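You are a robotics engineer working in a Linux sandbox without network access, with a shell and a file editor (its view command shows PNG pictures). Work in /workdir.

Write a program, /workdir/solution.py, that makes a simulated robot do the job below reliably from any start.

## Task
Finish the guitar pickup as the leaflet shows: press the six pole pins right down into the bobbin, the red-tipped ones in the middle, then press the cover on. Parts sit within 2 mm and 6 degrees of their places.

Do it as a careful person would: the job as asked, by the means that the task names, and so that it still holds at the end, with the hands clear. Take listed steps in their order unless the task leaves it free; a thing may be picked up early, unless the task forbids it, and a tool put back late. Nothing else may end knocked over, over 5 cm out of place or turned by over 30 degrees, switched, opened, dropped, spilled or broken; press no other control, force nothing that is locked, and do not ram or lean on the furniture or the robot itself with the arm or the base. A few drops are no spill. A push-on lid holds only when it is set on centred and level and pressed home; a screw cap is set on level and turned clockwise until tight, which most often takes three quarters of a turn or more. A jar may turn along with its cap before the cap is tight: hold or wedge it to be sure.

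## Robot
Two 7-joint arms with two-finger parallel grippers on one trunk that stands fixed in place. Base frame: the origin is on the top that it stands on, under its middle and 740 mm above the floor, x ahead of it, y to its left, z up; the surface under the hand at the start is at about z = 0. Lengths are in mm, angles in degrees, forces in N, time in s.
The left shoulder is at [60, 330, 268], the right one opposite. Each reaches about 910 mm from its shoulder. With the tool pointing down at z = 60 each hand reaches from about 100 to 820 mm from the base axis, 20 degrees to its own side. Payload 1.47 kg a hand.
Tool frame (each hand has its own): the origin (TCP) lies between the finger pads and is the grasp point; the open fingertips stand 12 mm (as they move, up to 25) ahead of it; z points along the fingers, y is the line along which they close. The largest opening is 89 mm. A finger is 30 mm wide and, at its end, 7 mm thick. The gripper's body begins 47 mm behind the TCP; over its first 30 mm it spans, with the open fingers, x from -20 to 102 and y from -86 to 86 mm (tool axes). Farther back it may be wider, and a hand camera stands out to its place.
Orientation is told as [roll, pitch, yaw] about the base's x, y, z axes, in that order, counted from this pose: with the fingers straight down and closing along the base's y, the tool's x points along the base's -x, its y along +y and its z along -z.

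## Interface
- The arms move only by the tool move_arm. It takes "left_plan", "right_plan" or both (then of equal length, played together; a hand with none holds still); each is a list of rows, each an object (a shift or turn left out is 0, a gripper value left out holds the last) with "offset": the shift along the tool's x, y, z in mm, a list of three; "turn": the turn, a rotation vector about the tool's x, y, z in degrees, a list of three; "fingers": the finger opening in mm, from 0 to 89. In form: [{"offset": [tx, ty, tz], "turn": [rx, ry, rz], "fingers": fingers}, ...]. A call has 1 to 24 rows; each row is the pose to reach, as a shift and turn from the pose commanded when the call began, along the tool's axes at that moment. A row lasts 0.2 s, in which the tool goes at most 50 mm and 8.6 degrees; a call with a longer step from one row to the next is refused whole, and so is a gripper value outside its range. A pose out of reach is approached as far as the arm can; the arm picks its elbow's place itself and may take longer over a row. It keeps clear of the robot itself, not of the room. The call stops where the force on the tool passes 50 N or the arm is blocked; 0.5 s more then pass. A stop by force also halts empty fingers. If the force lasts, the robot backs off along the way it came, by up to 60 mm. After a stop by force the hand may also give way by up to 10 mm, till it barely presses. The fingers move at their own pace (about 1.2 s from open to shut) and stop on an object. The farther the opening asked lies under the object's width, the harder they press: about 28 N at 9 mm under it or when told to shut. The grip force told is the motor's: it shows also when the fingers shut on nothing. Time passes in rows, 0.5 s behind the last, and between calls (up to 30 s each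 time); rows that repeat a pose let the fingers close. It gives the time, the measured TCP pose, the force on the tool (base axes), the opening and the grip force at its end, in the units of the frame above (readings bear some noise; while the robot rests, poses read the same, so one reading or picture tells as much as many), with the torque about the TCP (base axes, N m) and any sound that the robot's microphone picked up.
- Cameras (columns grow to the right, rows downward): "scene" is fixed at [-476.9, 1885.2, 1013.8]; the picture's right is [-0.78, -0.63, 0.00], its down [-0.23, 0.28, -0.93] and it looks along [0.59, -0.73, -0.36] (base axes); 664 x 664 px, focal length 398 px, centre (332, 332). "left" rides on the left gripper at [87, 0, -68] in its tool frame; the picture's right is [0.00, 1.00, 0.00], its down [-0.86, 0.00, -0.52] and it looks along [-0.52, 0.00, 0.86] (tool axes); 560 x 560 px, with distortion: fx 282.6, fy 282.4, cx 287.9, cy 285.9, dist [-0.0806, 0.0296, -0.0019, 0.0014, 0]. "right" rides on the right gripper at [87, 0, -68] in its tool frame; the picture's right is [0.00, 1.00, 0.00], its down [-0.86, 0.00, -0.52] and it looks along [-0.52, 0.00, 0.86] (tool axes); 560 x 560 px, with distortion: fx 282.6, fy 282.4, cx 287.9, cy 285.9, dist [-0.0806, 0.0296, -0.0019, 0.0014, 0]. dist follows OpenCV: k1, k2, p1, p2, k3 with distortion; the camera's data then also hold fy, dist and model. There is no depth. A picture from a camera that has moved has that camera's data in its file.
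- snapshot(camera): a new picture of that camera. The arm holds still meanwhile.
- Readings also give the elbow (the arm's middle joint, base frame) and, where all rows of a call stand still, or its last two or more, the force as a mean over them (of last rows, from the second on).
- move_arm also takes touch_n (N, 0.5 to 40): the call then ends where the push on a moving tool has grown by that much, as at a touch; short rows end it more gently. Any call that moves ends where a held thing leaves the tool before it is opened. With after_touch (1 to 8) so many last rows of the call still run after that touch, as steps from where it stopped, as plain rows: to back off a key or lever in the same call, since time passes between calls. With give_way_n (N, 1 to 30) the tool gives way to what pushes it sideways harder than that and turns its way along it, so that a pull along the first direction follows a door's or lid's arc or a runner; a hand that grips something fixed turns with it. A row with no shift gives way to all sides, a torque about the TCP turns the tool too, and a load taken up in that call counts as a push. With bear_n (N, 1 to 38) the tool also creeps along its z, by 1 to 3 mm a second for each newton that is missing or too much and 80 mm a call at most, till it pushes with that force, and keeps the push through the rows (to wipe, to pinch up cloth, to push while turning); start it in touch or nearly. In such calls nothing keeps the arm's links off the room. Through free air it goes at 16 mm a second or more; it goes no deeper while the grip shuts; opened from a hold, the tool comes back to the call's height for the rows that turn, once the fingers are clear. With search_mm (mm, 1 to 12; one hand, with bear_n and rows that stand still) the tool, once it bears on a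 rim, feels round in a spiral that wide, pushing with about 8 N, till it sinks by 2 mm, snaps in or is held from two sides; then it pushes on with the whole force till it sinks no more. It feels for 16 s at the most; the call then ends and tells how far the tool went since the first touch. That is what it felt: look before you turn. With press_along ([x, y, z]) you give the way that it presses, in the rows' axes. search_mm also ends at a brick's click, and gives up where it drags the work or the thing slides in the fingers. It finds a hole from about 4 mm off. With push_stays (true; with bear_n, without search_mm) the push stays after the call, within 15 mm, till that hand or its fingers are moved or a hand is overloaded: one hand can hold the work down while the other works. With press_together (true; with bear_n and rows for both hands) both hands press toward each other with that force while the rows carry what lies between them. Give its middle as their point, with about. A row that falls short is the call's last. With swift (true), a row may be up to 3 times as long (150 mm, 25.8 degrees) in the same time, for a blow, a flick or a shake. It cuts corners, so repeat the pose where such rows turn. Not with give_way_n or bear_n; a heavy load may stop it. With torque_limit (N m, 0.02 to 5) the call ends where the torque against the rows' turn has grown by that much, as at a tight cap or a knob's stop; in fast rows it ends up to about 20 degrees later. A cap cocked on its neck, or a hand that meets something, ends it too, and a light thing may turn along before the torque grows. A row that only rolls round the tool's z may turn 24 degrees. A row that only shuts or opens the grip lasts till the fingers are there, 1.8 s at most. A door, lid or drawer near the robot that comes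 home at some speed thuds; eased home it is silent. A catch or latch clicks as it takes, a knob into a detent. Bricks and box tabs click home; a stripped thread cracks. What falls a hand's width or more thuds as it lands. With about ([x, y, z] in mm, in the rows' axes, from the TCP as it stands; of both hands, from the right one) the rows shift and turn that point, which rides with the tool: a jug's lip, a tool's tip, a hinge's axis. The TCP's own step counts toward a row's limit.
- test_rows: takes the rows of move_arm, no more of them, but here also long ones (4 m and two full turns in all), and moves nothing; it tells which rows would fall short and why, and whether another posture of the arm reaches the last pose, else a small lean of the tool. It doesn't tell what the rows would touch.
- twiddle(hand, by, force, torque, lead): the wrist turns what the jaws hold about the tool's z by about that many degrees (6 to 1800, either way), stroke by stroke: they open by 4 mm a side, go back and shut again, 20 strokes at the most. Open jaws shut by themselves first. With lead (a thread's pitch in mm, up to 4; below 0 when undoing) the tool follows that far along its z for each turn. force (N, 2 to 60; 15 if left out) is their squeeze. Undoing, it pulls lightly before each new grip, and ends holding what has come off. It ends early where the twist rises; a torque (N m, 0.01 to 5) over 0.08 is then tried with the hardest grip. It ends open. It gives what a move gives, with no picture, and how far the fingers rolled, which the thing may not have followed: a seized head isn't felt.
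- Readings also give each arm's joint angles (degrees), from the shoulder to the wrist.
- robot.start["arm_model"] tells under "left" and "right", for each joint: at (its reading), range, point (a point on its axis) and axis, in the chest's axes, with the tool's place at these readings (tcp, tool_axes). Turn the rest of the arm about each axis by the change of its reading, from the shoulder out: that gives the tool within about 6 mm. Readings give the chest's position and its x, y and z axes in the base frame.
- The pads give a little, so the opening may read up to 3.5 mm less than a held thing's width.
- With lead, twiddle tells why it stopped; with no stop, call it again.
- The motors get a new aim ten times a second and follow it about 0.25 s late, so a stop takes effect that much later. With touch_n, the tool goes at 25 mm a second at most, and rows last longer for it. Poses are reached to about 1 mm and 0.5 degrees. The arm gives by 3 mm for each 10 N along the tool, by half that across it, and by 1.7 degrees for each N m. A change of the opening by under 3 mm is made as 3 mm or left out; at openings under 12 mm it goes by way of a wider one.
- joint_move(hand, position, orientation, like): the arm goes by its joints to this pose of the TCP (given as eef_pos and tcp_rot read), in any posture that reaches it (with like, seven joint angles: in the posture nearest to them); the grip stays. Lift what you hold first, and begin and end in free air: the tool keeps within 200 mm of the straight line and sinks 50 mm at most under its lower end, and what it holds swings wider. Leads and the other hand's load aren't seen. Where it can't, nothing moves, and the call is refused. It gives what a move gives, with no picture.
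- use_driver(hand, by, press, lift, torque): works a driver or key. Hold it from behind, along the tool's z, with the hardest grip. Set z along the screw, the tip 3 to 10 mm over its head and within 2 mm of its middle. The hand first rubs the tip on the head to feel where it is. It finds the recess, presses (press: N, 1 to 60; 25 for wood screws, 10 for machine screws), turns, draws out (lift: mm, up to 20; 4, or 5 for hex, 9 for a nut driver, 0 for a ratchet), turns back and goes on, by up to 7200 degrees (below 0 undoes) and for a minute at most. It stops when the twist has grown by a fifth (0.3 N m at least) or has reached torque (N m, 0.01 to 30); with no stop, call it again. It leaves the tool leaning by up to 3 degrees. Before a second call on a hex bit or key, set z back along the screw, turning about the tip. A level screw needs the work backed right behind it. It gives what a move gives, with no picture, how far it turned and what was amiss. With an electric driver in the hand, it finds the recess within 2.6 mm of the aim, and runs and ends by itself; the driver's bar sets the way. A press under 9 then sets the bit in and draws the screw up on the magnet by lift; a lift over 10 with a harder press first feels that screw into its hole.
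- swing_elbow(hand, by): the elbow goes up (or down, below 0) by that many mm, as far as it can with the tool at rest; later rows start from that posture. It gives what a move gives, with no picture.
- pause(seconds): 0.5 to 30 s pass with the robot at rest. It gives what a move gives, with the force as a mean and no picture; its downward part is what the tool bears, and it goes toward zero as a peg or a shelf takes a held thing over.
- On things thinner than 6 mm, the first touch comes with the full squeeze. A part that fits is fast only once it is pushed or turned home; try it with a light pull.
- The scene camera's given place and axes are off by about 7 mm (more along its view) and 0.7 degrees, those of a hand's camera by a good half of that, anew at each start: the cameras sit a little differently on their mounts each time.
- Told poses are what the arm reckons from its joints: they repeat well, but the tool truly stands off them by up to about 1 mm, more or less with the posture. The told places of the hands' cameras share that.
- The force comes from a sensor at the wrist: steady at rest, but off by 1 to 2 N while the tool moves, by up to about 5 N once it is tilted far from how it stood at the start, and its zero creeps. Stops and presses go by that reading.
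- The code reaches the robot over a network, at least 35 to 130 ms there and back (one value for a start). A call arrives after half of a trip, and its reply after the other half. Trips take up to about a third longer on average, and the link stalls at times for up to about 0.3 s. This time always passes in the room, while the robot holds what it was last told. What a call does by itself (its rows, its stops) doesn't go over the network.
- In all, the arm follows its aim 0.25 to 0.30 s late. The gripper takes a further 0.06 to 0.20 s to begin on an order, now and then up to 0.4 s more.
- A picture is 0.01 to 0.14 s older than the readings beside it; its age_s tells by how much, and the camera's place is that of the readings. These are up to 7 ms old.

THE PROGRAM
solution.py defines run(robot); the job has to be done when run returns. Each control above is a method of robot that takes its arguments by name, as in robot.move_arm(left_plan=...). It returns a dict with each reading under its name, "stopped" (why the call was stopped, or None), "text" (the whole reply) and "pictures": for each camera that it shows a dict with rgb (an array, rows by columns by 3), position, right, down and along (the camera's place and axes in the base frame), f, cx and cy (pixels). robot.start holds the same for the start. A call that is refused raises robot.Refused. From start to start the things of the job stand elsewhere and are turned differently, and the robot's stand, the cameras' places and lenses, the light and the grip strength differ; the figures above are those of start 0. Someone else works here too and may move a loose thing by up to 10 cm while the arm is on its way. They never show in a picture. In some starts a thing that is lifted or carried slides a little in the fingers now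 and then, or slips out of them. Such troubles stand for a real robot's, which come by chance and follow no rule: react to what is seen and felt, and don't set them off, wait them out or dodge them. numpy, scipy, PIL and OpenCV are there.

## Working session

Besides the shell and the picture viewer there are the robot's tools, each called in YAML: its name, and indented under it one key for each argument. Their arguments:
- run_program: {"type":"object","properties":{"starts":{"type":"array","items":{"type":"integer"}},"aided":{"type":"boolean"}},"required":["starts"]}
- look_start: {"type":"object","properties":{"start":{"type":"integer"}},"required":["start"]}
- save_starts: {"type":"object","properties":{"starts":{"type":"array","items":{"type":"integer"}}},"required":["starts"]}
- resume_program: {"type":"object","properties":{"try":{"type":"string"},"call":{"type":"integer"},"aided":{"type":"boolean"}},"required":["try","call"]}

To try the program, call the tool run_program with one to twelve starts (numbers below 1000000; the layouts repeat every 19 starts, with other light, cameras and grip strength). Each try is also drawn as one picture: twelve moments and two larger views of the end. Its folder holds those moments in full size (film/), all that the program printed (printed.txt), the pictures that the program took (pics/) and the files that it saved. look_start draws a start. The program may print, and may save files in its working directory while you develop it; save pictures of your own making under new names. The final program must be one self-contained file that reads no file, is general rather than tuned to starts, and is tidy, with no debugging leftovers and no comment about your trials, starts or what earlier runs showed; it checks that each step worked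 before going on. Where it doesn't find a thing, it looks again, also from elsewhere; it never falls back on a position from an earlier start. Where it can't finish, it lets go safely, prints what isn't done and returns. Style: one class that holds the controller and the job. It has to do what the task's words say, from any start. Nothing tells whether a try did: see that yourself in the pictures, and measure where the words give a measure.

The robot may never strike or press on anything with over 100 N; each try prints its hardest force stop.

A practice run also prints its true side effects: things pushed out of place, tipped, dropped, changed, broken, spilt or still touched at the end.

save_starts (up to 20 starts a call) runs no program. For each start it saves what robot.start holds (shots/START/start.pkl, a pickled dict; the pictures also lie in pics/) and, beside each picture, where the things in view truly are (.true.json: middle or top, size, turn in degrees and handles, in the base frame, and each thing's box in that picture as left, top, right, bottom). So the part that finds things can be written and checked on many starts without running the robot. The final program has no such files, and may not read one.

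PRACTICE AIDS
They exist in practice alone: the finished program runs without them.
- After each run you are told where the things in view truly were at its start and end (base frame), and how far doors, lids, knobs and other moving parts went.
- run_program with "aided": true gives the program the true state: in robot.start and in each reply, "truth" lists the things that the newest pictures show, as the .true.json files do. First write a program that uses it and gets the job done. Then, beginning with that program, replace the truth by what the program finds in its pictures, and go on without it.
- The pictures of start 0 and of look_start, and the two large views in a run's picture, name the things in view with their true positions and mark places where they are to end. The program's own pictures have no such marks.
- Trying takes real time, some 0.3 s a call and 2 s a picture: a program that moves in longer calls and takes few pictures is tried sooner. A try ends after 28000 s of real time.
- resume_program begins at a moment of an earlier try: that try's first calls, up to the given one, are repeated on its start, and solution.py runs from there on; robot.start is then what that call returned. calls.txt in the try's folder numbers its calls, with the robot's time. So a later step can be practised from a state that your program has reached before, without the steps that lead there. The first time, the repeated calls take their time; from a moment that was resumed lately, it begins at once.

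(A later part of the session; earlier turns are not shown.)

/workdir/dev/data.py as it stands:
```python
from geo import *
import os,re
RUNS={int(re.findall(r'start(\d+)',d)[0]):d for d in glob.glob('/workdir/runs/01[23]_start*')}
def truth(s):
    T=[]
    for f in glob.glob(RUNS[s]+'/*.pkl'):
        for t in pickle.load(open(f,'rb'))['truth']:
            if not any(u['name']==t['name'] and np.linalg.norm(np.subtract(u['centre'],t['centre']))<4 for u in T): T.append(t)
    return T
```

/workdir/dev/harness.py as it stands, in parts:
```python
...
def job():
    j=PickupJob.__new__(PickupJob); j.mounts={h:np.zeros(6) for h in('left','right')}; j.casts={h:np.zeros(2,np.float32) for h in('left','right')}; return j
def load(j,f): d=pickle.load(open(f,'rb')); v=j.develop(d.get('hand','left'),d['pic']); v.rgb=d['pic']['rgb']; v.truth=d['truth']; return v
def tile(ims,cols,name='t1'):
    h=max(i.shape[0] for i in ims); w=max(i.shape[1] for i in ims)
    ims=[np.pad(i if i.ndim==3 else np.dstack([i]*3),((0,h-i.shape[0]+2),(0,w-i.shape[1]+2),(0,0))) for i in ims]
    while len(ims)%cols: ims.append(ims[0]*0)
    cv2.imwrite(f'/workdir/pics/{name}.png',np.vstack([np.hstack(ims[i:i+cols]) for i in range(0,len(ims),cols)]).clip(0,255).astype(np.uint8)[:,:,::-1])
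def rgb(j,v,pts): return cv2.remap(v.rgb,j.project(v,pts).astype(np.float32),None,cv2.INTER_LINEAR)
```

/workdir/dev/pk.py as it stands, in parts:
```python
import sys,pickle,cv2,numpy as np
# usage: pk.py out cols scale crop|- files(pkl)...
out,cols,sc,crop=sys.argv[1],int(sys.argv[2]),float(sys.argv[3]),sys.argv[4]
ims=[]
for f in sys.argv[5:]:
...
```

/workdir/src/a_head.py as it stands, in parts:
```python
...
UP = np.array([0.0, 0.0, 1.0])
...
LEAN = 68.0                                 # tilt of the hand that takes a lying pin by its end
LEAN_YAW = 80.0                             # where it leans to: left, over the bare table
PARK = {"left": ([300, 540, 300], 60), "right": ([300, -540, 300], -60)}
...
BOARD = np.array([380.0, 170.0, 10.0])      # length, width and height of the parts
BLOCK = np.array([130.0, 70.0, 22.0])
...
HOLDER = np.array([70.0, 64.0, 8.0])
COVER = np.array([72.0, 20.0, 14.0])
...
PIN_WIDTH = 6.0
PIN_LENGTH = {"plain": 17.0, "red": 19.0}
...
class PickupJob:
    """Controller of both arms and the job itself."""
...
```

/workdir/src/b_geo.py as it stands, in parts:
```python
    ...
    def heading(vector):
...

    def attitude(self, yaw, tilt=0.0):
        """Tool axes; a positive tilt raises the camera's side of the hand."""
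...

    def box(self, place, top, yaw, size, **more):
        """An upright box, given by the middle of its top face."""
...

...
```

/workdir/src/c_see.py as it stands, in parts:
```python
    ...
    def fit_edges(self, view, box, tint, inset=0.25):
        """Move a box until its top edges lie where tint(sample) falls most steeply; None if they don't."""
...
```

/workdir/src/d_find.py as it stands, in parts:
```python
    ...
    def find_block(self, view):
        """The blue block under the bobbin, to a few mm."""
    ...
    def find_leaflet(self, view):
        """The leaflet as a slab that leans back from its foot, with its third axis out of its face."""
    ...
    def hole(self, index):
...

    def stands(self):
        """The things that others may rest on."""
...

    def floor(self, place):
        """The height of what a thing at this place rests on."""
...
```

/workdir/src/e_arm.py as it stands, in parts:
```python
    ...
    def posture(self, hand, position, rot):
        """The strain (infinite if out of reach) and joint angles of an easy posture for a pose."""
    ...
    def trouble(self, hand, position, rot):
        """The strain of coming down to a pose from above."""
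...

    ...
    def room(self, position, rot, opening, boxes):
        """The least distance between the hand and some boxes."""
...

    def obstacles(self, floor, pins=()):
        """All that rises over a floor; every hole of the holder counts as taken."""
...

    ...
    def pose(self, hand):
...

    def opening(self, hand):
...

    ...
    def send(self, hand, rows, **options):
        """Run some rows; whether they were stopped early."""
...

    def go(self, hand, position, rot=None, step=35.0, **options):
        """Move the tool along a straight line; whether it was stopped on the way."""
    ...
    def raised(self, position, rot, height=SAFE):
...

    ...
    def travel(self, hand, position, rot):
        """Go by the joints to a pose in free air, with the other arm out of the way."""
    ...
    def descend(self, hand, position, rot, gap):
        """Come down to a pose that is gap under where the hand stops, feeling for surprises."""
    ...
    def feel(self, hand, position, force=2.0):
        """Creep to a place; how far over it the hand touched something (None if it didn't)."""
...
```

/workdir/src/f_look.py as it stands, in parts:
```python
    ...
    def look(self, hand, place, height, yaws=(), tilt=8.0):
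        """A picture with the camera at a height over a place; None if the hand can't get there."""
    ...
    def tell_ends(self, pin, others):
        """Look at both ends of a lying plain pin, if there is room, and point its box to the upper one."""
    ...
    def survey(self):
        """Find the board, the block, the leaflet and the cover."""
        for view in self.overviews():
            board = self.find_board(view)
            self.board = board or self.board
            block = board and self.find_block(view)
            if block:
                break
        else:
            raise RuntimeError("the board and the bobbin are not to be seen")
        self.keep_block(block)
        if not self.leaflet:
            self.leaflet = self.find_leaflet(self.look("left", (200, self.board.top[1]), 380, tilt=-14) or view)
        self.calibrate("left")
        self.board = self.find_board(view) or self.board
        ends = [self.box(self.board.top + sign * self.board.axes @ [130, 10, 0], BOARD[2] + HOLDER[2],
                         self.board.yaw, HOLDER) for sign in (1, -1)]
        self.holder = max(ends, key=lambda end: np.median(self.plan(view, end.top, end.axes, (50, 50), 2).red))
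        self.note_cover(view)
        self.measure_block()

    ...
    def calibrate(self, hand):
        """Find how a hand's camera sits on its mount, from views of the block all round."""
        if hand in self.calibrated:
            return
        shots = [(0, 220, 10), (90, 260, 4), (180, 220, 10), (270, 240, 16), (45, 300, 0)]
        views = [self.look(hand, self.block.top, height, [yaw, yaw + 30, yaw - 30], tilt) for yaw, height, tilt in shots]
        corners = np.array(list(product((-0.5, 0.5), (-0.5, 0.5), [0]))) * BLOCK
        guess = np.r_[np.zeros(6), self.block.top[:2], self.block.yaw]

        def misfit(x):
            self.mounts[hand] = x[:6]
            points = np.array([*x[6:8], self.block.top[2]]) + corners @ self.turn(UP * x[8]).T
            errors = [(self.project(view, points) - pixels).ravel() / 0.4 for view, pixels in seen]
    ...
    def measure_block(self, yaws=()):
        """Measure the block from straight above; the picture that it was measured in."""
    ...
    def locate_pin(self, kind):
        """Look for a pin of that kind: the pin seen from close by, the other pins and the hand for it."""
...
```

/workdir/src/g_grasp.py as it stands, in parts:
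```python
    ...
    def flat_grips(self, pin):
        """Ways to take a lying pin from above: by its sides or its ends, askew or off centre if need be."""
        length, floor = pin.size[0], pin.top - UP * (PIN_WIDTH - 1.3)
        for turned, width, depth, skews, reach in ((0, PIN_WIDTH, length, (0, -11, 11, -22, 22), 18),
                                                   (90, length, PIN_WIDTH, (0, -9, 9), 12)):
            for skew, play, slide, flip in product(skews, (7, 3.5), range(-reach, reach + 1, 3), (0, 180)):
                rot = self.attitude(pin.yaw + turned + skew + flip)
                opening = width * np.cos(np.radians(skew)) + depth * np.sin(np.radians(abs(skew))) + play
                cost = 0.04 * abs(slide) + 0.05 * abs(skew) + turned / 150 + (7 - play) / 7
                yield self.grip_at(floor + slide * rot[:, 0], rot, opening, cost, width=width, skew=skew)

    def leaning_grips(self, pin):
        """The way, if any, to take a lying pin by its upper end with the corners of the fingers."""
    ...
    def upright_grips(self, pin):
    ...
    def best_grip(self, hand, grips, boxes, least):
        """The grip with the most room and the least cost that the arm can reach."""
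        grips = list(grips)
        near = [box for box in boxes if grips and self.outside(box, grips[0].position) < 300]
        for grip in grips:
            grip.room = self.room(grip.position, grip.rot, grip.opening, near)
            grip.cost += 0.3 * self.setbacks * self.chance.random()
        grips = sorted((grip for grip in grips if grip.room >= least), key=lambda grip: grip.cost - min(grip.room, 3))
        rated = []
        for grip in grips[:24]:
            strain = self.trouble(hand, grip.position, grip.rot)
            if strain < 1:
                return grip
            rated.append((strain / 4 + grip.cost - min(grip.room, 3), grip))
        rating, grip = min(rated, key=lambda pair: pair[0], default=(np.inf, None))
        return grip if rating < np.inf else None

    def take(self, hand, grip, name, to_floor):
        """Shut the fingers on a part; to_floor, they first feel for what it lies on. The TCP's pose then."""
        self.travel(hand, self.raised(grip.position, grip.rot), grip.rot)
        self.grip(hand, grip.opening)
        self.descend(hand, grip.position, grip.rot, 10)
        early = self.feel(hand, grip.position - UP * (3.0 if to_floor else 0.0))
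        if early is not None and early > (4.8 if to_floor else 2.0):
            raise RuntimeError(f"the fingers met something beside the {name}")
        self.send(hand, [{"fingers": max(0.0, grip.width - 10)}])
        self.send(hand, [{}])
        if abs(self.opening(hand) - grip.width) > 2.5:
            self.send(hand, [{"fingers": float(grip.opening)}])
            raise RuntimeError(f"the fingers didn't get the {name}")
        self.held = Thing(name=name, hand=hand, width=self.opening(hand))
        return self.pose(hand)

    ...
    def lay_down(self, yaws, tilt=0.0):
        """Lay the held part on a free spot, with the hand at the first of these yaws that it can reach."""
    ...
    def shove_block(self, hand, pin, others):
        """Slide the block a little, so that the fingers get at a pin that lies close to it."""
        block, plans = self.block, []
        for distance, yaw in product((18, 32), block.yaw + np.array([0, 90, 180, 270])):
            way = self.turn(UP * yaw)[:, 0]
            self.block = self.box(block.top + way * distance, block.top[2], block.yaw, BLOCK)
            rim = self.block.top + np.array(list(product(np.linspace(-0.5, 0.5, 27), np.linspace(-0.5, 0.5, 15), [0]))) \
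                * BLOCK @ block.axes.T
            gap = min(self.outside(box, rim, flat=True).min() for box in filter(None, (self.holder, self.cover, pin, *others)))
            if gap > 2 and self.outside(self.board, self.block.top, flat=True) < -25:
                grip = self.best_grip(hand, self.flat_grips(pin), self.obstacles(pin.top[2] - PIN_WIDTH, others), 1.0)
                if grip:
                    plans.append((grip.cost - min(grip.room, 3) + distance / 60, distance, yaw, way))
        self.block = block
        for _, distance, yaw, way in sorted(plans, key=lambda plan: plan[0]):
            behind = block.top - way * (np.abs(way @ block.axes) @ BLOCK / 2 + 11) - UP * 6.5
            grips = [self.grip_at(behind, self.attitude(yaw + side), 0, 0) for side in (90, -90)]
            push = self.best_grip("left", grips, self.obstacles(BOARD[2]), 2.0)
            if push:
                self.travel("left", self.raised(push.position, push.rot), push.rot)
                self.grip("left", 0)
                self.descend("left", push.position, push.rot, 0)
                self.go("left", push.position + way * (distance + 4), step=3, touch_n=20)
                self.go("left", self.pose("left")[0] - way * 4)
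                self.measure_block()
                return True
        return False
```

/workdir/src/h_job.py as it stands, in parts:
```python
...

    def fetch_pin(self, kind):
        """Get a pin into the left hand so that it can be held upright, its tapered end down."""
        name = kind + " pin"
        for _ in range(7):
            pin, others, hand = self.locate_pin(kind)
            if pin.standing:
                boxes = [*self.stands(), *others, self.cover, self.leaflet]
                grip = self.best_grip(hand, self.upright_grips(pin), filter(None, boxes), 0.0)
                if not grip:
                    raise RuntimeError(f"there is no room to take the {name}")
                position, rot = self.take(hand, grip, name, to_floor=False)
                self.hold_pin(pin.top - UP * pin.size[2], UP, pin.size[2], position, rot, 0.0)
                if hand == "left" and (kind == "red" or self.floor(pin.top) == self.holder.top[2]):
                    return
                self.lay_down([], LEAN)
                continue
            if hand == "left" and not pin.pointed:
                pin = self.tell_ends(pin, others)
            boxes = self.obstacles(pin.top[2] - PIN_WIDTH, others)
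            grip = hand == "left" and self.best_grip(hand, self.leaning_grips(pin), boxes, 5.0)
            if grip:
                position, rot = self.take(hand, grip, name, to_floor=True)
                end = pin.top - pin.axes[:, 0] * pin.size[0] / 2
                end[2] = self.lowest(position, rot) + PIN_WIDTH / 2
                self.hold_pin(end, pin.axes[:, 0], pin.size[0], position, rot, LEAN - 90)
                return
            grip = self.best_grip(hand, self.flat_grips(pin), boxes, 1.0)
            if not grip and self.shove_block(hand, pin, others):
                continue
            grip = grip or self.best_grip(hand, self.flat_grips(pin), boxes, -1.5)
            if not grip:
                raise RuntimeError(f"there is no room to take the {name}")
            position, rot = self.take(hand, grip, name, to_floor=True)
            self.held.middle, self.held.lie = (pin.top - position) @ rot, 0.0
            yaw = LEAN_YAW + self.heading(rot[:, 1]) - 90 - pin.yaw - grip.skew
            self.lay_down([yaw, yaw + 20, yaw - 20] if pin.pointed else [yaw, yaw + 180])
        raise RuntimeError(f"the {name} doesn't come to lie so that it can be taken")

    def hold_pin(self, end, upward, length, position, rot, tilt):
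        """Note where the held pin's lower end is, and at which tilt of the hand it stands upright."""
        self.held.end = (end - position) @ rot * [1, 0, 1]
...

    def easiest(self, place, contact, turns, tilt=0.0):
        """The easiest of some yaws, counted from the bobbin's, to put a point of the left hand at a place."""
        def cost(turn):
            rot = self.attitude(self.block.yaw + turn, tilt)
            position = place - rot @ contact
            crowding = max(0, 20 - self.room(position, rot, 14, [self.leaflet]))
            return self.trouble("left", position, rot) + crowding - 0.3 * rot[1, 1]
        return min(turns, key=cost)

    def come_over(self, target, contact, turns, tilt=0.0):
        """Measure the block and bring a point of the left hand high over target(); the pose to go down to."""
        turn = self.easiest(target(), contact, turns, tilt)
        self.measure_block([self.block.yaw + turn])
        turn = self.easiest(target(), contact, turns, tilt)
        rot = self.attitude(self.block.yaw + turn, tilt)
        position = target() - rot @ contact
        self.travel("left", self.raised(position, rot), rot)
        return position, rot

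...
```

```bash
cd /workdir; grep -n "pic " runs/024_start60/trace.txt | sed -n 18,24p | cut -c1-100; grep -n "pic " runs/024_start75/trace.txt | tail -12 | cut -c1-100; python dev/pk.py out 2 1.6 100,0,460,320 runs/024_start60/p020.pkl runs/024_start60/p021.pkl $(ls runs/024_start75/p0*.pkl | tail -3 | head -2); python -c "
import pickle
L=pickle.load(open('dev/layouts.pkl','rb'))
for k in (3,18):
    for t in L[k]: print(k,t['name'],t['centre'],t['yaw'],t['tilt'],t.get('size'))
"
```

```text
69:  93.1 pic 18 red-t[242, -70, 47] y-4 t1;
82: 108.6 pic 19 red-t[242, -70, 42] y-5 t1;
84: 111.4 pic 20
107: 144.2 pic 21
109: 146.6 pic 22
113: 148.9 pic 23
138: 173.8 pic 24
359: 428.7 pic 38
363: 431.9 pic 39
388: 455.5 pic 40
390: 458.3 pic 41
394: 460.9 pic 42
419: 497.4 pic 43
421: 500.4 pic 44
425: 502.8 pic 45
442: 519.2 pic 46
444: 523.4 pic 47
448: 526.1 pic 48
474: 553.2 pic 49
3 clamped pickup bobbin [243.0, -65.0, 29.0] -95.0 0 [130.0, 70.0, 37.0]
3 plain pole pin [235.0, 42.0, 22.0] -95.0 0 [6.0, 6.0, 17.0]
3 red-tipped pole pin [237.0, 66.0, 23.0] -95.0 0 [6.0, 6.0, 19.0]
3 red-tipped pole pin [276.0, 22.0, 13.0] -107.0 90 [6.0, 6.0, 19.0]
3 plain pole pin [336.0, 51.0, 13.0] 176.0 90 [6.0, 6.0, 17.0]
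3 plain pole pin [313.0, 44.0, 13.0] 138.0 90 [6.0, 6.0, 17.0]
3 cream pickup cover [183.0, -182.0, 17.0] -123.0 0 [72.0, 20.0, 14.0]
3 pickup board [253.0, -65.0, 9.0] -95.0 0 [380.0, 170.0, 18.0]
3 pickup leaflet [517.0, -200.0, 133.0] -99.0 0 [420.0, 193.0, 265.0]
3 plain pole pin [239.0, 90.0, 22.0] -95.0 0 [6.0, 6.0, 17.0]
18 clamped pickup bobbin [256.0, -210.0, 29.0] -110.0 0 [130.0, 70.0, 37.0]
18 plain pole pin [229.0, -52.0, 22.0] -90.0 0 [6.0, 6.0, 17.0]
18 plain pole pin [228.0, -100.0, 22.0] -90.0 0 [6.0, 6.0, 17.0]
18 red-tipped pole pin [229.0, -76.0, 23.0] -90.0 0 [6.0, 6.0, 19.0]
18 red-tipped pole pin [338.0, -134.0, 13.0] -110.0 90 [6.0, 6.0, 19.0]
18 plain pole pin [272.0, -10.0, 3.0] 69.0 90 [6.0, 6.0, 17.0]
18 plain pole pin [301.0, -80.0, 13.0] 121.0 90 [6.0, 6.0, 17.0]
18 cream pickup cover [250.0, -407.0, 14.0] -146.0 16 [72.0, 20.0, 14.0]
18 pickup board [253.0, -207.0, 9.0] -90.0 0 [380.0, 170.0, 18.0]
18 pickup leaflet [520.0, -311.0, 133.0] -96.0 0 [420.0, 193.0, 265.0]
```

View /workdir/pics/out.png

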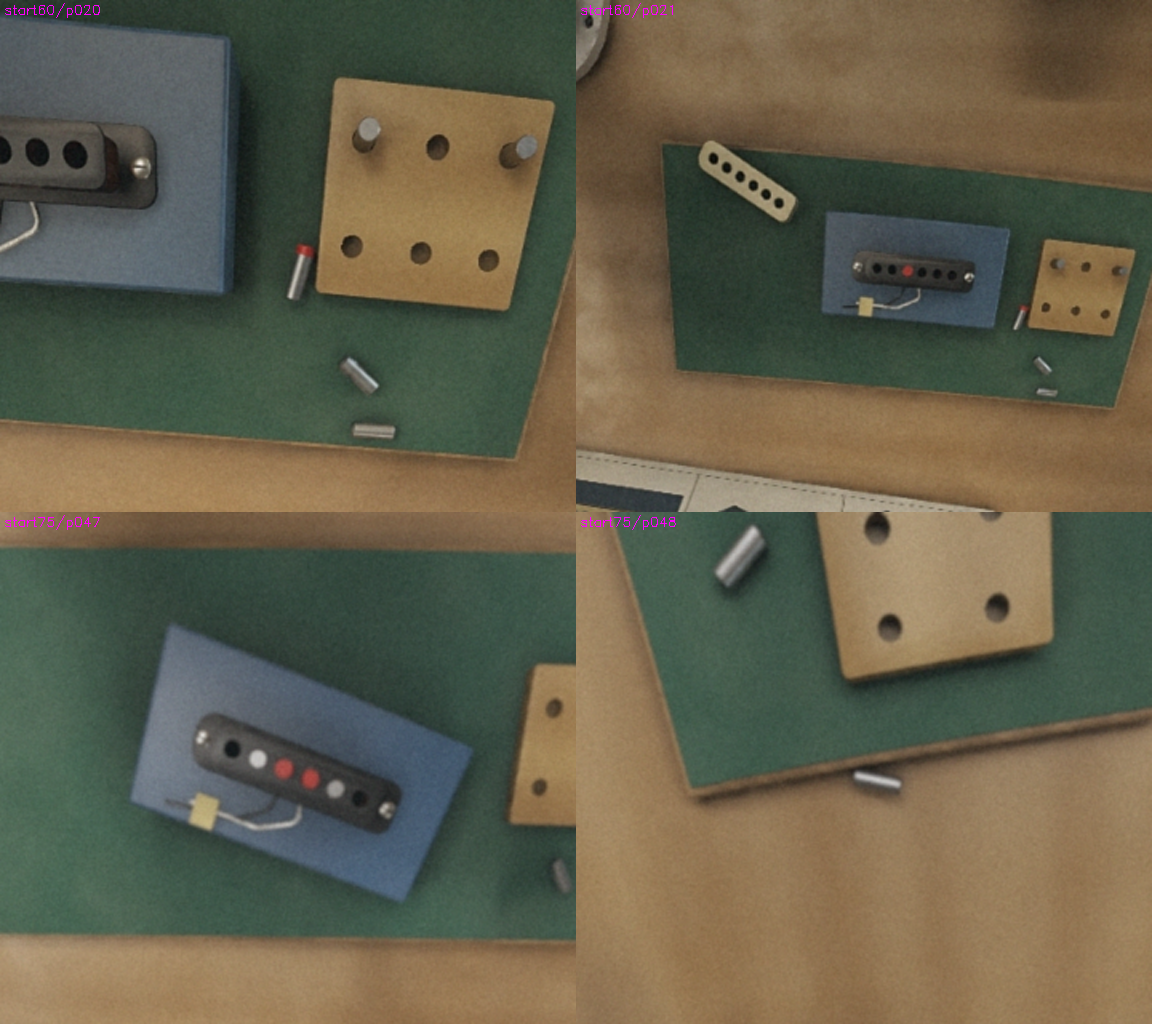

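```bash
cd /workdir; cat dev/harness.py dev/build.sh; python - <<'E'
import re
p='src/g_grasp.py'; s=open(p).read()
s=s.replace("(90, length, PIN_WIDTH, (0, -9, 9), 12)):","(90, length, PIN_WIDTH, (0, -8, 8, -16, 16, -24, 24), 12)):")
old=s[s.index("    def take(self"):s.index("        self.send(hand, [{\"fingers\": max(0.0, grip.width - 10)}])")]
new='''    def take(self, hand, grip, name, to_floor):
        """Shut the fingers on a part; to_floor, they first feel for what it lies on. The TCP's pose then."""
        self.travel(hand, self.raised(grip.position, grip.rot), grip.rot)
        self.grip(hand, grip.opening)
        self.descend(hand, grip.position, grip.rot, 11)
        for shift in (0.0, 1.5, 3.0):
            position = grip.position + shift * grip.aside
            if shift:
                self.go(hand, position + UP * 13, step=3)
            early = self.feel(hand, position - UP * (3.0 if to_floor else 0.0))
            if early is None or early < (4.8 if to_floor else 2.0):
                break
        else:
            raise RuntimeError(f"the fingers met something beside the {name}")
'''
s=s.replace(old,new)
old=s[s.index("        rated = []\n"):s.index("    def take(self")]
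new='''        best, best_rating = None, np.inf
        for grip in grips[:24]:
            strain = self.trouble(hand, grip.position, grip.rot)
            rating = strain / 4 + grip.cost - min(grip.room, 3)
            if rating < best_rating:
                best, best_rating = grip, rating
            if strain < 1:
                break
        if best:
            ways = (best.rot[:, 0] * [1, 1, 0], -best.rot[:, 0] * [1, 1, 0])
            best.aside = max(ways, key=lambda way: self.room(best.position + 2 * way, best.rot, best.opening, near))
        return best

'''
s=s.replace(old,new)
s=s.replace("BLOCK / 2 + 11) - UP * 6.5","BLOCK / 2 + 11) - UP * 5")
open(p,'w').write(s)

p='src/h_job.py'; s=open(p).read()
old=s[s.index("    def fetch_pin"):s.index("    def easiest")]
new='''    def fetch_pin(self, kind):
        """Get a pin upright into the left hand, its tapered end down."""
        stood_up = False
        for _ in range(10):
            pin, others, hand = self.locate_pin(kind)
            if pin.standing:
                self.take_standing(hand, pin, others)
                if hand == "left" and (stood_up or kind == "red" or self.floor(pin.top) == self.holder.top[2]):
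                    return
                self.lay_down([], LEAN)
            else:
                stood_up = self.turn_lying(hand, pin, others)
        raise RuntimeError(f"the {kind} pin doesn't come to stand")

    def take_standing(self, hand, pin, others):
        boxes = filter(None, [*self.stands(), *others, self.cover, self.leaflet])
        position, rot = self.take(hand, self.best_grip(hand, self.upright_grips(pin), boxes, 0.0), pin.kind + " pin")
        self.held.foot = (pin.top - UP * pin.size[2] - position) @ rot * [1, 0, 1]
        self.held.lie = LEAN

    def turn_lying(self, hand, pin, others):
        """Stand a lying pin up (True) or, failing that, get it to lie more handily."""
        name = pin.kind + " pin"
        if hand == "left" and not pin.pointed:
            pin = self.tell_ends(pin, others)
        boxes = self.obstacles(pin.top[2] - PIN_WIDTH, others)
        grip = hand == "left" and self.best_grip(hand, self.leaning_grips(pin), boxes, 5.0)
        if grip:
            self.take(hand, grip, name, to_floor=True)
            self.held.lie = LEAN
            self.lay_down([LEAN_YAW], LEAN - 90)
            return True
        grip = self.best_grip(hand, self.flat_grips(pin), boxes, 1.0)
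        if grip or not self.shove_block(hand, pin, others):
            grip = grip or self.best_grip(hand, self.flat_grips(pin), boxes, -1.5)
            _, rot = self.take(hand, grip, name, to_floor=True)
            yaw = LEAN_YAW + self.heading(rot[:, 1]) - 90 - pin.yaw - grip.skew
            self.lay_down([yaw, yaw + 20, yaw - 20] if pin.pointed else [yaw, yaw + 180])
        return False

'''
s=s.replace(old,new)
open(p,'w').write(s)
E
grep -n "held\.\|Thing(name" src/*.py | grep -v z_debug
```

```text
import sys,glob,pickle,re,numpy as np,cv2,time
np.set_printoptions(precision=2,suppress=True,linewidth=200)
src=''.join(open(f).read() for f in sorted(glob.glob('/workdir/src/[a-y]_*.py')))
exec(compile(src,'sol','exec'))
from data import RUNS,truth
def job():
    j=PickupJob.__new__(PickupJob); j.mounts={h:np.zeros(6) for h in('left','right')}; j.casts={h:np.zeros(2,np.float32) for h in('left','right')}; return j
def load(j,f): d=pickle.load(open(f,'rb')); v=j.develop(d.get('hand','left'),d['pic']); v.rgb=d['pic']['rgb']; v.truth=d['truth']; return v
def tile(ims,cols,name='t1'):
    h=max(i.shape[0] for i in ims); w=max(i.shape[1] for i in ims)
    ims=[np.pad(i if i.ndim==3 else np.dstack([i]*3),((0,h-i.shape[0]+2),(0,w-i.shape[1]+2),(0,0))) for i in ims]
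    while len(ims)%cols: ims.append(ims[0]*0)
    cv2.imwrite(f'/workdir/pics/{name}.png',np.vstack([np.hstack(ims[i:i+cols]) for i in range(0,len(ims),cols)]).clip(0,255).astype(np.uint8)[:,:,::-1])
def rgb(j,v,pts): return cv2.remap(v.rgb,j.project(v,pts).astype(np.float32),None,cv2.INTER_LINEAR)
#!/bin/sh
cd /workdir/src; if [ "$1" = final ]; then cat [a-y]_*.py > ../solution.py; else cat [a-z]_*.py > ../solution.py; fi; python3 -m py_compile ../solution.py; wc -l ../solution.py
src/e_arm.py:100:        if self.held and abs(self.opening(self.held.hand) - self.held.width) > 3:
src/e_arm.py:101:            name, self.held = self.held.name, None
src/g_grasp.py:69:        self.held = Thing(name=name, hand=hand, width=self.opening(hand))
src/g_grasp.py:74:        self.send(held.hand, [{"fingers": min(89.0, held.width + by)}])
src/g_grasp.py:78:        hand = self.held.hand
src/g_grasp.py:81:            position = spot - rot @ self.held.middle
src/g_grasp.py:89:        if self.held.name == "cover":
src/h_job.py:20:        self.held.foot = (pin.top - UP * pin.size[2] - position) @ rot * [1, 0, 1]
src/h_job.py:21:        self.held.lie = LEAN
src/h_job.py:32:            self.held.lie = LEAN
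src/h_job.py:82:        turns = (90, -90) if self.held.tilt else (0, 180)
src/h_job.py:84:            position, rot = self.come_over(lambda: self.hole(index), self.held.end, turns, self.held.tilt)
src/h_job.py:85:            if self.feed(position, rot, 4.5, 6.0 if self.held.tilt else 7.0):
src/h_job.py:207:            self.held.middle = (cover.top - position) @ rot * [1, 0, 1]
src/h_job.py:208:            self.held.lie = 0.0
src/h_job.py:224:            position, rot = self.come_over(lambda: self.bobbin().top, self.held.middle + UP * COVER[2], (0, 180))
src/h_job.py:234:        """Lift both hands and lay down what is still held."""
src/h_job.py:238:            self.lay_down([LEAN_YAW], self.held.lie)
```

```bash
cd /workdir; grep -n "leafl\[" runs/02[0-9]_start*/trace.txt | sed -e 's/:.*pic \([0-9]*\).*\(leafl[^;]*\);.*/ pic \1 \2/' | head -30; sed -n 1,32p runs/024_start60/trace.txt | cut -c1-180
```

```text
   1.5     mv4 l [310.1, 213.2, 323.4] [0.0, -0.1, -0.1] F [0.3, 0.0, -0.1] op 88.7  
   3.0     mv4 r [268.5, -131.7, 328.6] [0.0, 0.0, 0.0] F [0.4, -0.2, -0.2] op 88.7  
   5.3     swing r [299.7, -540.7, 300.7] [0.3, 0.1, -60.0] F [0.1, -0.3, -0.1] op 88.7  
   7.9     swing l [317.2, -89.7, 299.9] [0.0, 7.9, 0.0] F [-0.3, 0.1, 0.4] op 88.7  
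   7.9 pic 1 clamp[243, -65, 29] y-95 t0; plain[239, 90, 22] y-95 t0; plain[235, 42, 22] y-95 t0; red-t[237, 66, 23] y-95 t0; red-t[276, 22, 13] y-107 t90; plain[336, 51, 13] y176 
  10.7     swing l [301.4, -60.4, 335.1] [0.0, -14.1, 0.2] F [0.7, 0.3, -0.3] op 88.7  
  10.7 pic 2
  10.7 find_leaflet (<hand=left position=[199.9 -60.6 380.3]>) -> <top=[ 514.3 -151.2  137.1]>
  12.3     swing l [314.8, -60.2, 137.2] [0.0, 10.0, 0.0] F [-0.5, 0.0, 0.0] op 88.7  
  12.3 pic 3
  15.2     swing l [241.5, 22.7, 185.2] [0.0, 4.0, 90.0] F [0.1, 0.3, -0.1] op 88.7  
  15.2 pic 4
  18.6     swing l [167.3, -59.6, 137.1] [-0.2, 9.9, 179.7] F [0.4, 0.2, 0.0] op 88.7  
  18.6 pic 5
  20.8     swing l [240.9, -125.3, 150.2] [0.2, 16.2, -89.8] F [-0.2, -0.8, -0.4] op 88.7  
  20.8 pic 6
  26.4     swing l [303.4, 1.4, 231.8] [0.1, -0.1, 45.1] F [0.1, -0.1, 0.2] op 88.7  
  26.4 pic 7
  26.4 survey RAISED the views of the block don't agree
  29.5     swing l [316.9, -90.7, 300.2] [0.0, 8.0, 0.0] F [-0.3, -0.3, 0.3] op 88.7  
  29.5 pic 8
  31.6     swing l [315.1, -60.6, 137.6] [-0.1, 10.1, 0.2] F [-0.4, 0.0, 0.2] op 88.7  
  31.6 pic 9
  34.5     swing l [241.7, 22.2, 186.0] [0.1, 4.0, 89.9] F [0.1, 0.2, -0.1] op 88.7  
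  34.5 pic 10
  37.9     swing l [167.2, -60.3, 137.3] [-0.2, 10.0, -180.0] F [0.5, 0.3, -0.1] op 88.7  
  37.9 pic 11
  40.2     swing l [241.0, -124.5, 150.2] [0.1, 16.1, -89.9] F [-0.5, -0.8, -0.2] op 88.7  
  40.2 pic 12
  45.8     swing l [302.9, 1.4, 232.0] [0.2, 0.0, 45.3] F [-0.1, 0.1, 0.0] op 88.7  
  45.8 pic 13
  49.7     swing l [316.5, -61.3, 155.4] [0.0, 7.9, 0.0] F [-0.1, 0.2, 0.1] op 88.7  
```

```bash
cd /workdir; cat > dev/c13.py <<'E'
import sys; sys.path.insert(0,'/workdir/dev')
from harness import *
import glob
for r in sorted(glob.glob('/workdir/runs/024_start*')):
    last=None
    for f in sorted(glob.glob(r+'/p[0-9]*.pkl')):
        d=pickle.load(open(f,'rb'))
        for t in d['truth'] or []:
            if 'leaflet' in t['name'] and (t['centre'],t['yaw'])!=last:
                last=(t['centre'],t['yaw']); print(r[-7:],f[-8:],last)
# calibration in start 60
for ids in ((3,4,5,6,7),(9,10,11,12,13)):
    j=job()
    for i in ids:
        f='/workdir/runs/024_start60/p%03d.pkl'%i
        d=pickle.load(open(f,'rb'))
        for k,v in d['world'].items(): setattr(j,k,v)
        v=load(j,f); b=j.find_block(v); e=b and j.fit_edges(v,b,j.steeliness)
        print(i,j.casts['left'],b and (b.top,round(b.yaw,1)),e and (e.top,round(e.yaw,2),round(e.scale,3)),[t['centre'] for t in d['truth'] if 'bobbin' in t['name']])
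E
python dev/c13.py
```

```text
start57 p001.pkl ([510.0, -57.0, 133.0], -94.0)
start59 p001.pkl ([516.0, -118.0, 133.0], -85.0)
start59 p021.pkl ([522.0, -151.0, 133.0], -86.0)
start60 p001.pkl ([517.0, -200.0, 133.0], -99.0)
start75 p001.pkl ([520.0, -311.0, 133.0], -96.0)
3 [ 0.   -0.01] (array([240.81, -60.46,  32.  ]), 85.0) (array([240.49, -60.58,  32.  ]), np.float64(85.14), np.float64(1.016)) [[243.0, -65.0, 29.0]]
4 [ 0.   -0.01] (array([236.96, -64.8 ,  32.  ]), 85.2) (array([237.03, -65.08,  32.  ]), np.float64(85.24), np.float64(1.017)) [[243.0, -65.0, 29.0]]
5 [ 0.   -0.01] (array([241.8 , -68.28,  32.  ]), 85.4) (array([241.79, -68.66,  32.  ]), np.float64(85.25), np.float64(1.017)) [[243.0, -65.0, 29.0]]
6 [ 0.   -0.01] (array([245.16, -64.36,  32.  ]), 85.2) None [[243.0, -65.0, 29.0]]
7 [ 0.   -0.01] (array([238.01, -61.93,  32.  ]), 85.4) (array([237.89, -61.89,  32.  ]), np.float64(85.3), np.float64(1.016)) [[243.0, -65.0, 29.0]]
9 [ 0.   -0.02] (array([240.56, -60.23,  32.  ]), 85.1) (array([240.49, -60.28,  32.  ]), np.float64(85.12), np.float64(1.016)) [[243.0, -65.0, 29.0]]
10 [ 0.   -0.02] (array([237.09, -64.84,  32.  ]), 85.1) (array([237.1 , -65.11,  32.  ]), np.float64(85.07), np.float64(1.017)) [[243.0, -65.0, 29.0]]
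11 [ 0.   -0.02] (array([241.79, -68.72,  32.  ]), 85.0) (array([241.89, -68.93,  32.  ]), np.float64(85.32), np.float64(1.018)) [[243.0, -65.0, 29.0]]
12 [ 0.   -0.02] (array([245.41, -64.32,  32.  ]), 85.5) None [[243.0, -65.0, 29.0]]
13 [ 0.   -0.02] (array([238.18, -61.6 ,  32.  ]), 85.5) (array([237.98, -61.83,  32.  ]), np.float64(85.22), np.float64(1.015)) [[243.0, -65.0, 29.0]]
```

```bash
cd /workdir; cat > dev/c14.py <<'E'
import sys; sys.path.insert(0,'/workdir/dev')
from harness import *
import glob
def calib(run,ids,show=False):
    j=job(); views=[]
    for i in ids:
        f='/workdir/runs/%s/p%03d.pkl'%(run,i)
        d=pickle.load(open(f,'rb'))
        for k,v in d['world'].items(): setattr(j,k,v)
        views.append(load(j,f))
    j.mounts={'left':np.zeros(6)}; j.calibrated=set()
    it=iter(views); j.look=lambda *a,**k: next(it)
    global least_squares
    ls=least_squares
    def spy(f,x,**k):
        r=ls(f,x,**k)
        if len(x)==9: print('  n',(len(r.fun)-6)//8,'rms %.2f'%np.sqrt(np.mean(r.fun**2)),r.x[:6], np.sqrt((r.fun[:-6].reshape(-1,8)**2).mean(1)))
        return r
    least_squares=spy
    try: j.calibrate('left')
    except RuntimeError as e: print(e)
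    least_squares=ls
    return j,views
for run,ids in [('024_start60',range(3,8)),('024_start60',range(9,14)),('024_start57',range(3,8)),('024_start59',range(3,8)),('024_start75',range(3,8))]:
    print(run); j,views=calib(run,ids)
    if run.endswith('60'): keep=views
tile([v.rgb[:330] for v in keep],3)
E
python dev/c14.py
```

```text
024_start60
the views of the block don't agree
024_start60
024_start57
024_start59
024_start75
```

View /workdir/pics/t1.png

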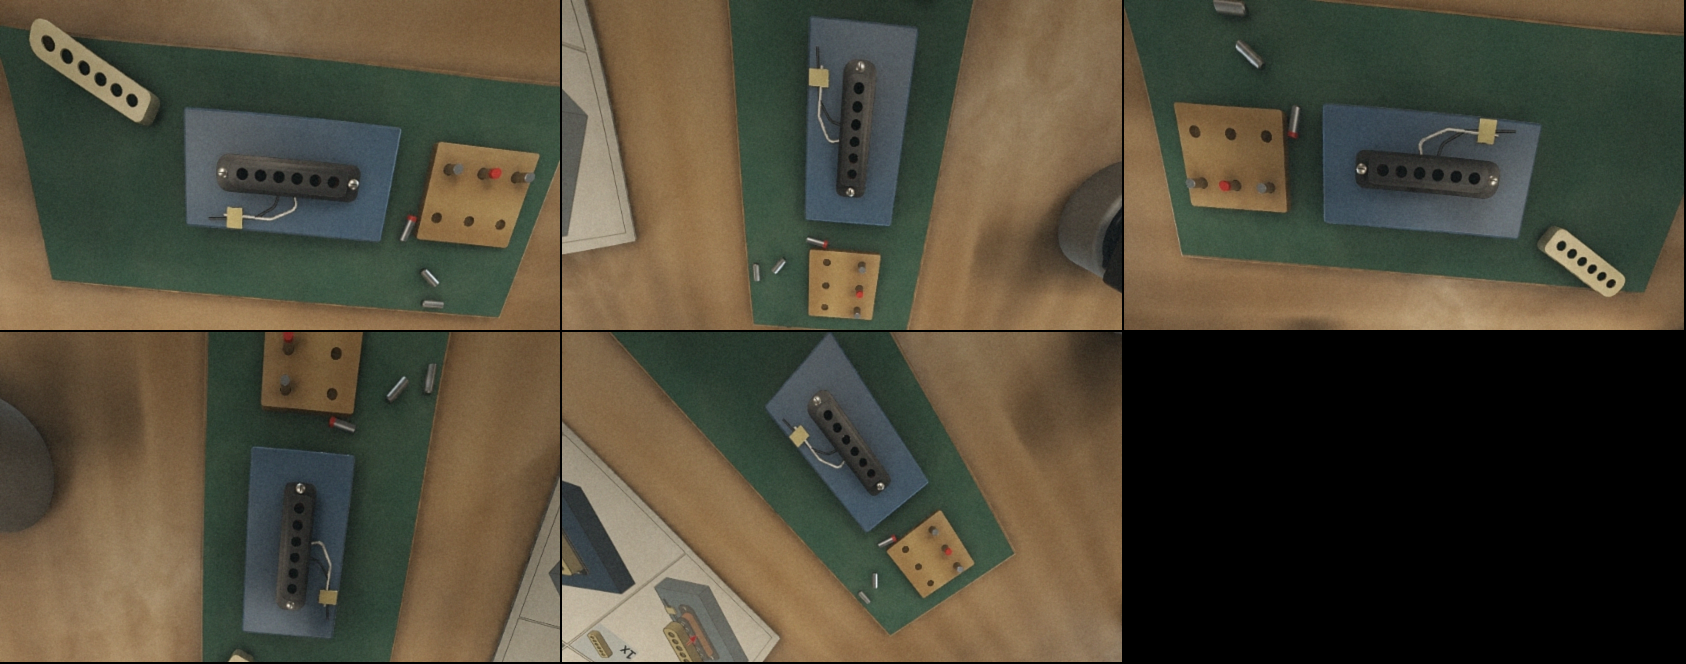

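```bash
cd /workdir; sed -i 's/    global least_squares/    import harness/; s/    least_squares=spy/    harness.least_squares=spy/; s/    least_squares=ls/    harness.least_squares=ls/' dev/c14.py; python dev/c14.py; python - <<'E'
p='src/f_look.py'; s=open(p).read()
s=s.replace("shots = [(0, 220, 10), (90, 260, 4), (180, 220, 10), (270, 240, 16), (45, 300, 0)]","shots = [(0, 220, 8), (45, 310, 3), (90, 260, 6), (180, 230, 12), (225, 290, 8), (270, 260, 11)]")
s=s.replace('''        if not self.leaflet:
            self.leaflet = self.find_leaflet(self.look("left", (200, self.board.top[1]), 380, tilt=-14) or view)
''','''        ahead = self.look("left", (200, self.board.top[1]), 380, tilt=-14)
        self.leaflet = self.find_leaflet(ahead or view) or self.leaflet
''')
open(p,'w').write(s)

p='src/g_grasp.py'; s=open(p).read()
s=s.replace('''    def take(self, hand, grip, name, to_floor):
        """Shut the fingers on a part; to_floor, they first feel for what it lies on. The TCP's pose then."""
''','''    def take(self, hand, grip, part, name, to_floor=False, lie=0.0):
        """Shut the fingers on a part, which can be laid down again at the tilt lie."""
        if not grip:
            raise RuntimeError(f"there is no room to take the {name}")
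''')
s=s.replace('''        self.held = Thing(name=name, hand=hand, width=self.opening(hand))
        return self.pose(hand)
''','''        position, rot = self.pose(hand)
        foot = (part.top - UP * part.size[2] - position) @ rot * [1, 0, 1]
        self.held = Thing(name=name, hand=hand, width=self.opening(hand), foot=foot, lie=lie)
''')
s=s.replace("rot @ self.held.middle","rot @ self.held.foot")
open(p,'w').write(s)

p='src/h_job.py'; s=open(p).read()
old=s[s.index("    def fetch_pin"):s.index("    def easiest")]
new='''    def fetch_pin(self, kind):
        """Get a pin upright into the left hand, its tapered end down."""
        stood_up = False
        for _ in range(10):
            pin, others, hand = self.locate_pin(kind)
            if not pin.standing:
                stood_up = self.turn_pin(hand, pin, others)
                continue
            boxes = filter(None, [*self.stands(), *others, self.cover, self.leaflet])
            self.take(hand, self.best_grip(hand, self.upright_grips(pin), boxes, 0.0), pin, kind + " pin", lie=LEAN)
            if hand == "left" and (stood_up or kind == "red" or self.floor(pin.top) == self.holder.top[2]):
                return
            self.lay_down([], LEAN)
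        raise RuntimeError(f"the {kind} pin doesn't come to stand")

    def turn_pin(self, hand, pin, others):
        """Stand a lying pin up (True) or, failing that, get it to lie more handily."""
        name = pin.kind + " pin"
        if hand == "left" and not pin.pointed:
            pin = self.tell_ends(pin, others)
        boxes = self.obstacles(pin.top[2] - PIN_WIDTH, others)
        grip = hand == "left" and self.best_grip(hand, self.leaning_grips(pin), boxes, 5.0)
        if grip:
            self.take(hand, grip, pin, name, to_floor=True, lie=LEAN)
            self.lay_down([LEAN_YAW], LEAN - 90)
            return True
        grip = self.best_grip(hand, self.flat_grips(pin), boxes, 1.0)
        if grip or not self.shove_block(hand, pin, others):
            grip = grip or self.best_grip(hand, self.flat_grips(pin), boxes, -1.5)
            self.take(hand, grip, pin, name, to_floor=True)
            yaw = LEAN_YAW + self.heading(grip.rot[:, 1]) - 90 - pin.yaw - grip.skew
            self.lay_down([yaw, yaw + 20, yaw - 20] if pin.pointed else [yaw, yaw + 180])
        return False

'''
s=s.replace(old,new)
s=s.replace('''    def easiest(self, place, contact, turns, tilt=0.0):''','''    def easiest(self, place, contact, turns):''')
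s=s.replace('''            rot = self.attitude(self.block.yaw + turn, tilt)
            position = place - rot @ contact''','''            rot = self.attitude(self.block.yaw + turn)
            position = place - rot @ contact''')
s=s.replace("def come_over(self, target, contact, turns, tilt=0.0):","def come_over(self, target, contact, turns):")
s=s.replace('''        turn = self.easiest(target(), contact, turns, tilt)
        self.measure_block([self.block.yaw + turn])
        turn = self.easiest(target(), contact, turns, tilt)
        rot = self.attitude(self.block.yaw + turn, tilt)
''','''        self.measure_block([self.block.yaw + self.easiest(target(), contact, turns)])
        rot = self.attitude(self.block.yaw + self.easiest(target(), contact, turns))
''')
s=s.replace('''        turns = (90, -90) if self.held.tilt else (0, 180)
''','')
s=s.replace("self.come_over(lambda: self.hole(index), self.held.end, turns, self.held.tilt)","self.come_over(lambda: self.hole(index), self.held.foot, (0, 180))")
s=s.replace("4.5, 6.0 if self.held.tilt else 7.0)","4.5, 7.0)")
s=s.replace('''            if not grip:
                raise RuntimeError("there is no room to take the cover")
            position, rot = self.take(hand, grip, "cover", to_floor=False)
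            self.held.middle = (cover.top - position) @ rot * [1, 0, 1]
            self.held.lie = 0.0
''','''            self.take(hand, grip, cover, "cover")
''')
s=s.replace("self.held.middle + UP * COVER[2]","self.held.foot")
open(p,'w').write(s)
E
cat > dev/c15.py <<'E'
import sys; sys.path.insert(0,'/workdir/dev')
from harness import *
L=pickle.load(open('/workdir/dev/layouts.pkl','rb'))
class R: pass
for k in range(19):
    r=R(); r.start=pickle.load(open('/workdir/shots/%d/start.pkl'%k,'rb')); j=PickupJob(r)
    T=L[k]; g=lambda n:[t for t in T if n in t['name']]
    b=g('board')[0]; j.board=j.box(b['centre'],10,b['yaw']%180,BOARD)
    j.holder=j.box(j.board.top+j.board.axes@[130,10,0],18,j.board.yaw,HOLDER)
    b=g('bobbin')[0]; j.block=j.box(b['centre'],32,b['yaw'],BLOCK)
    c=g('cover')[0]; j.cover=j.box(c['centre'],30,c['yaw'],[72,20,30])
    pins=[]
    for t in g('pole pin'):
        kind='red' if 'red' in t['name'] else 'plain'
        if t['tilt']>45: pins.append(j.box(t['centre'],t['centre'][2]+3,t['yaw']+90,[PIN_LENGTH[kind],6,6],kind=kind,standing=False,pointed=False))
    out=[]
    for p in pins:
        others=[q for q in pins if q is not p]
        def strain(hand): return min(j.posture(hand,np.array([*p.top[:2],30]),j.attitude(y))[0] for y in (60,240))
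        hand='left' if strain('left')<3 else min(PARK,key=strain)
        gr=j.best_grip(hand,j.flat_grips(p),j.obstacles(p.top[2]-6,others),1.0)
        out.append('%s%s %s'%(hand[0],p.top.astype(int),'NONE' if not gr else 'w%d s%d r%.1f c%.1f'%(gr.width,gr.skew,min(gr.room,9),gr.cost)))
    print(k,' | '.join(out))
E
python dev/c15.py
```

```text
024_start60
  n 4 rms 0.66 [-3.56  0.31  3.78  0.33 -0.09 -0.08] [0.67 0.63 0.33 0.85]
  n 3 rms 0.59 [-3.44  0.37  3.57  0.32 -0.15 -0.01] [0.38 0.1  0.89]
the views of the block don't agree
024_start60
  n 4 rms 0.72 [-4.14  0.5   3.86  0.38 -0.07  0.11] [0.69 0.75 0.57 0.76]
  n 4 rms 0.69 [-3.99  0.48  3.76  0.36 -0.11  0.13] [0.77 0.6  0.53 0.75]
024_start57
  n 5 rms 0.82 [-1.5  -3.42 -1.11 -0.08 -0.02  0.48] [0.82 0.74 0.47 0.65 1.25]
  n 5 rms 0.80 [-1.67 -3.5  -1.14 -0.1   0.03  0.47] [0.78 0.74 0.46 0.65 1.23]
024_start59
  n 5 rms 0.63 [ 4.39 -5.69 -1.19  0.07 -0.12  0.18] [0.23 0.57 0.7  0.32 0.84]
  n 5 rms 0.61 [ 4.42 -5.61 -1.15  0.1  -0.13  0.17] [0.19 0.53 0.69 0.31 0.82]
024_start75
  n 5 rms 0.79 [-0.11 -4.47  4.27 -0.12 -0.03 -0.29] [0.87 0.36 0.48 1.04 0.96]
  n 5 rms 0.70 [-0.12 -4.48  4.22 -0.12 -0.03 -0.33] [0.69 0.46 0.52 0.74 0.91]
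0 l[317 160  16] w6 s0 r9.0 c0.0
1 l[329  82  16] w6 s0 r9.0 c0.0
2 l[243  75  16] w17 s0 r3.7 c0.7 | r[200 165  16] w6 s0 r3.8 c0.2 | l[317 145  16] w6 s0 r9.0 c0.0
3 l[276  22  16] NONE | l[336  51  16] w6 s0 r3.7 c0.6 | l[313  44  16] w6 s0 r3.4 c0.2
4 r[186 169  16] w6 s0 r5.7 c0.2 | l[221  73  16] NONE | r[210 161  16] w6 s0 r1.1 c0.5 | l[303 191   6] w6 s0 r3.1 c0.5 | l[300 102  16] w6 s0 r2.9 c0.0
5 r[198 149  16] w6 s0 r3.2 c0.2 | l[326 192   6] w6 s0 r7.7 c0.0 | l[299  96  16] w6 s0 r3.2 c0.4
6 l[318  79  16] w6 s0 r9.0 c0.0
7 l[287  74  16] w6 s0 r8.6 c0.0 | l[209  48  16] w17 s-8 r3.0 c1.5 | l[164  31   6] w6 s0 r5.5 c0.6
8 l[200 -43  16] w6 s0 r3.3 c0.2 | l[272 -77  16] NONE | l[193  24  16] w6 s0 r7.6 c0.0 | l[275  14  16] w6 s0 r3.6 c0.7
9 r[211 134  16] w6 s0 r4.0 c0.5 | l[335  96  16] w6 s0 r9.0 c0.0 | l[286  75  16] w6 s0 r3.3 c1.2
10 l[243  98  16] w6 s0 r3.1 c0.0
11 l[258  41  16] NONE | l[263 146  16] w6 s0 r4.5 c0.0
12 l[330 -86  16] w6 s0 r9.0 c0.0
13 l[ 271 -107   16] w6 s0 r9.0 c0.0 | l[356   6   6] w6 s0 r4.9 c0.5 | l[217  19  16] w6 s0 r4.9 c0.2
14 l[311  67  16] w6 s0 r9.0 c0.0 | r[259 201   6] w6 s0 r4.9 c0.1 | r[150 125   6] w6 s0 r3.3 c0.2
15 l[281 158  16] w6 s0 r5.0 c0.7
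16 l[206  27  16] w6 s-11 r1.5 c0.6 | l[256  22  16] NONE | l[250 139   6] w17 s0 r4.7 c1.1
17 l[315  25  16] w6 s0 r8.3 c0.0 | r[234 182   6] w6 s0 r3.2 c1.2 | r[227 155  16] w6 s-22 r1.8 c2.3 | l[310 171  16] w6 s0 r9.0 c0.0
18 l[ 338 -134   16] w6 s0 r9.0 c0.0 | l[272 -10   6] w17 s24 r3.0 c2.3 | l[301 -80  16] w6 s0 r6.1 c0.0
```

```bash
cd /workdir; dev/build.sh
```

```text
1201 ../solution.py
```

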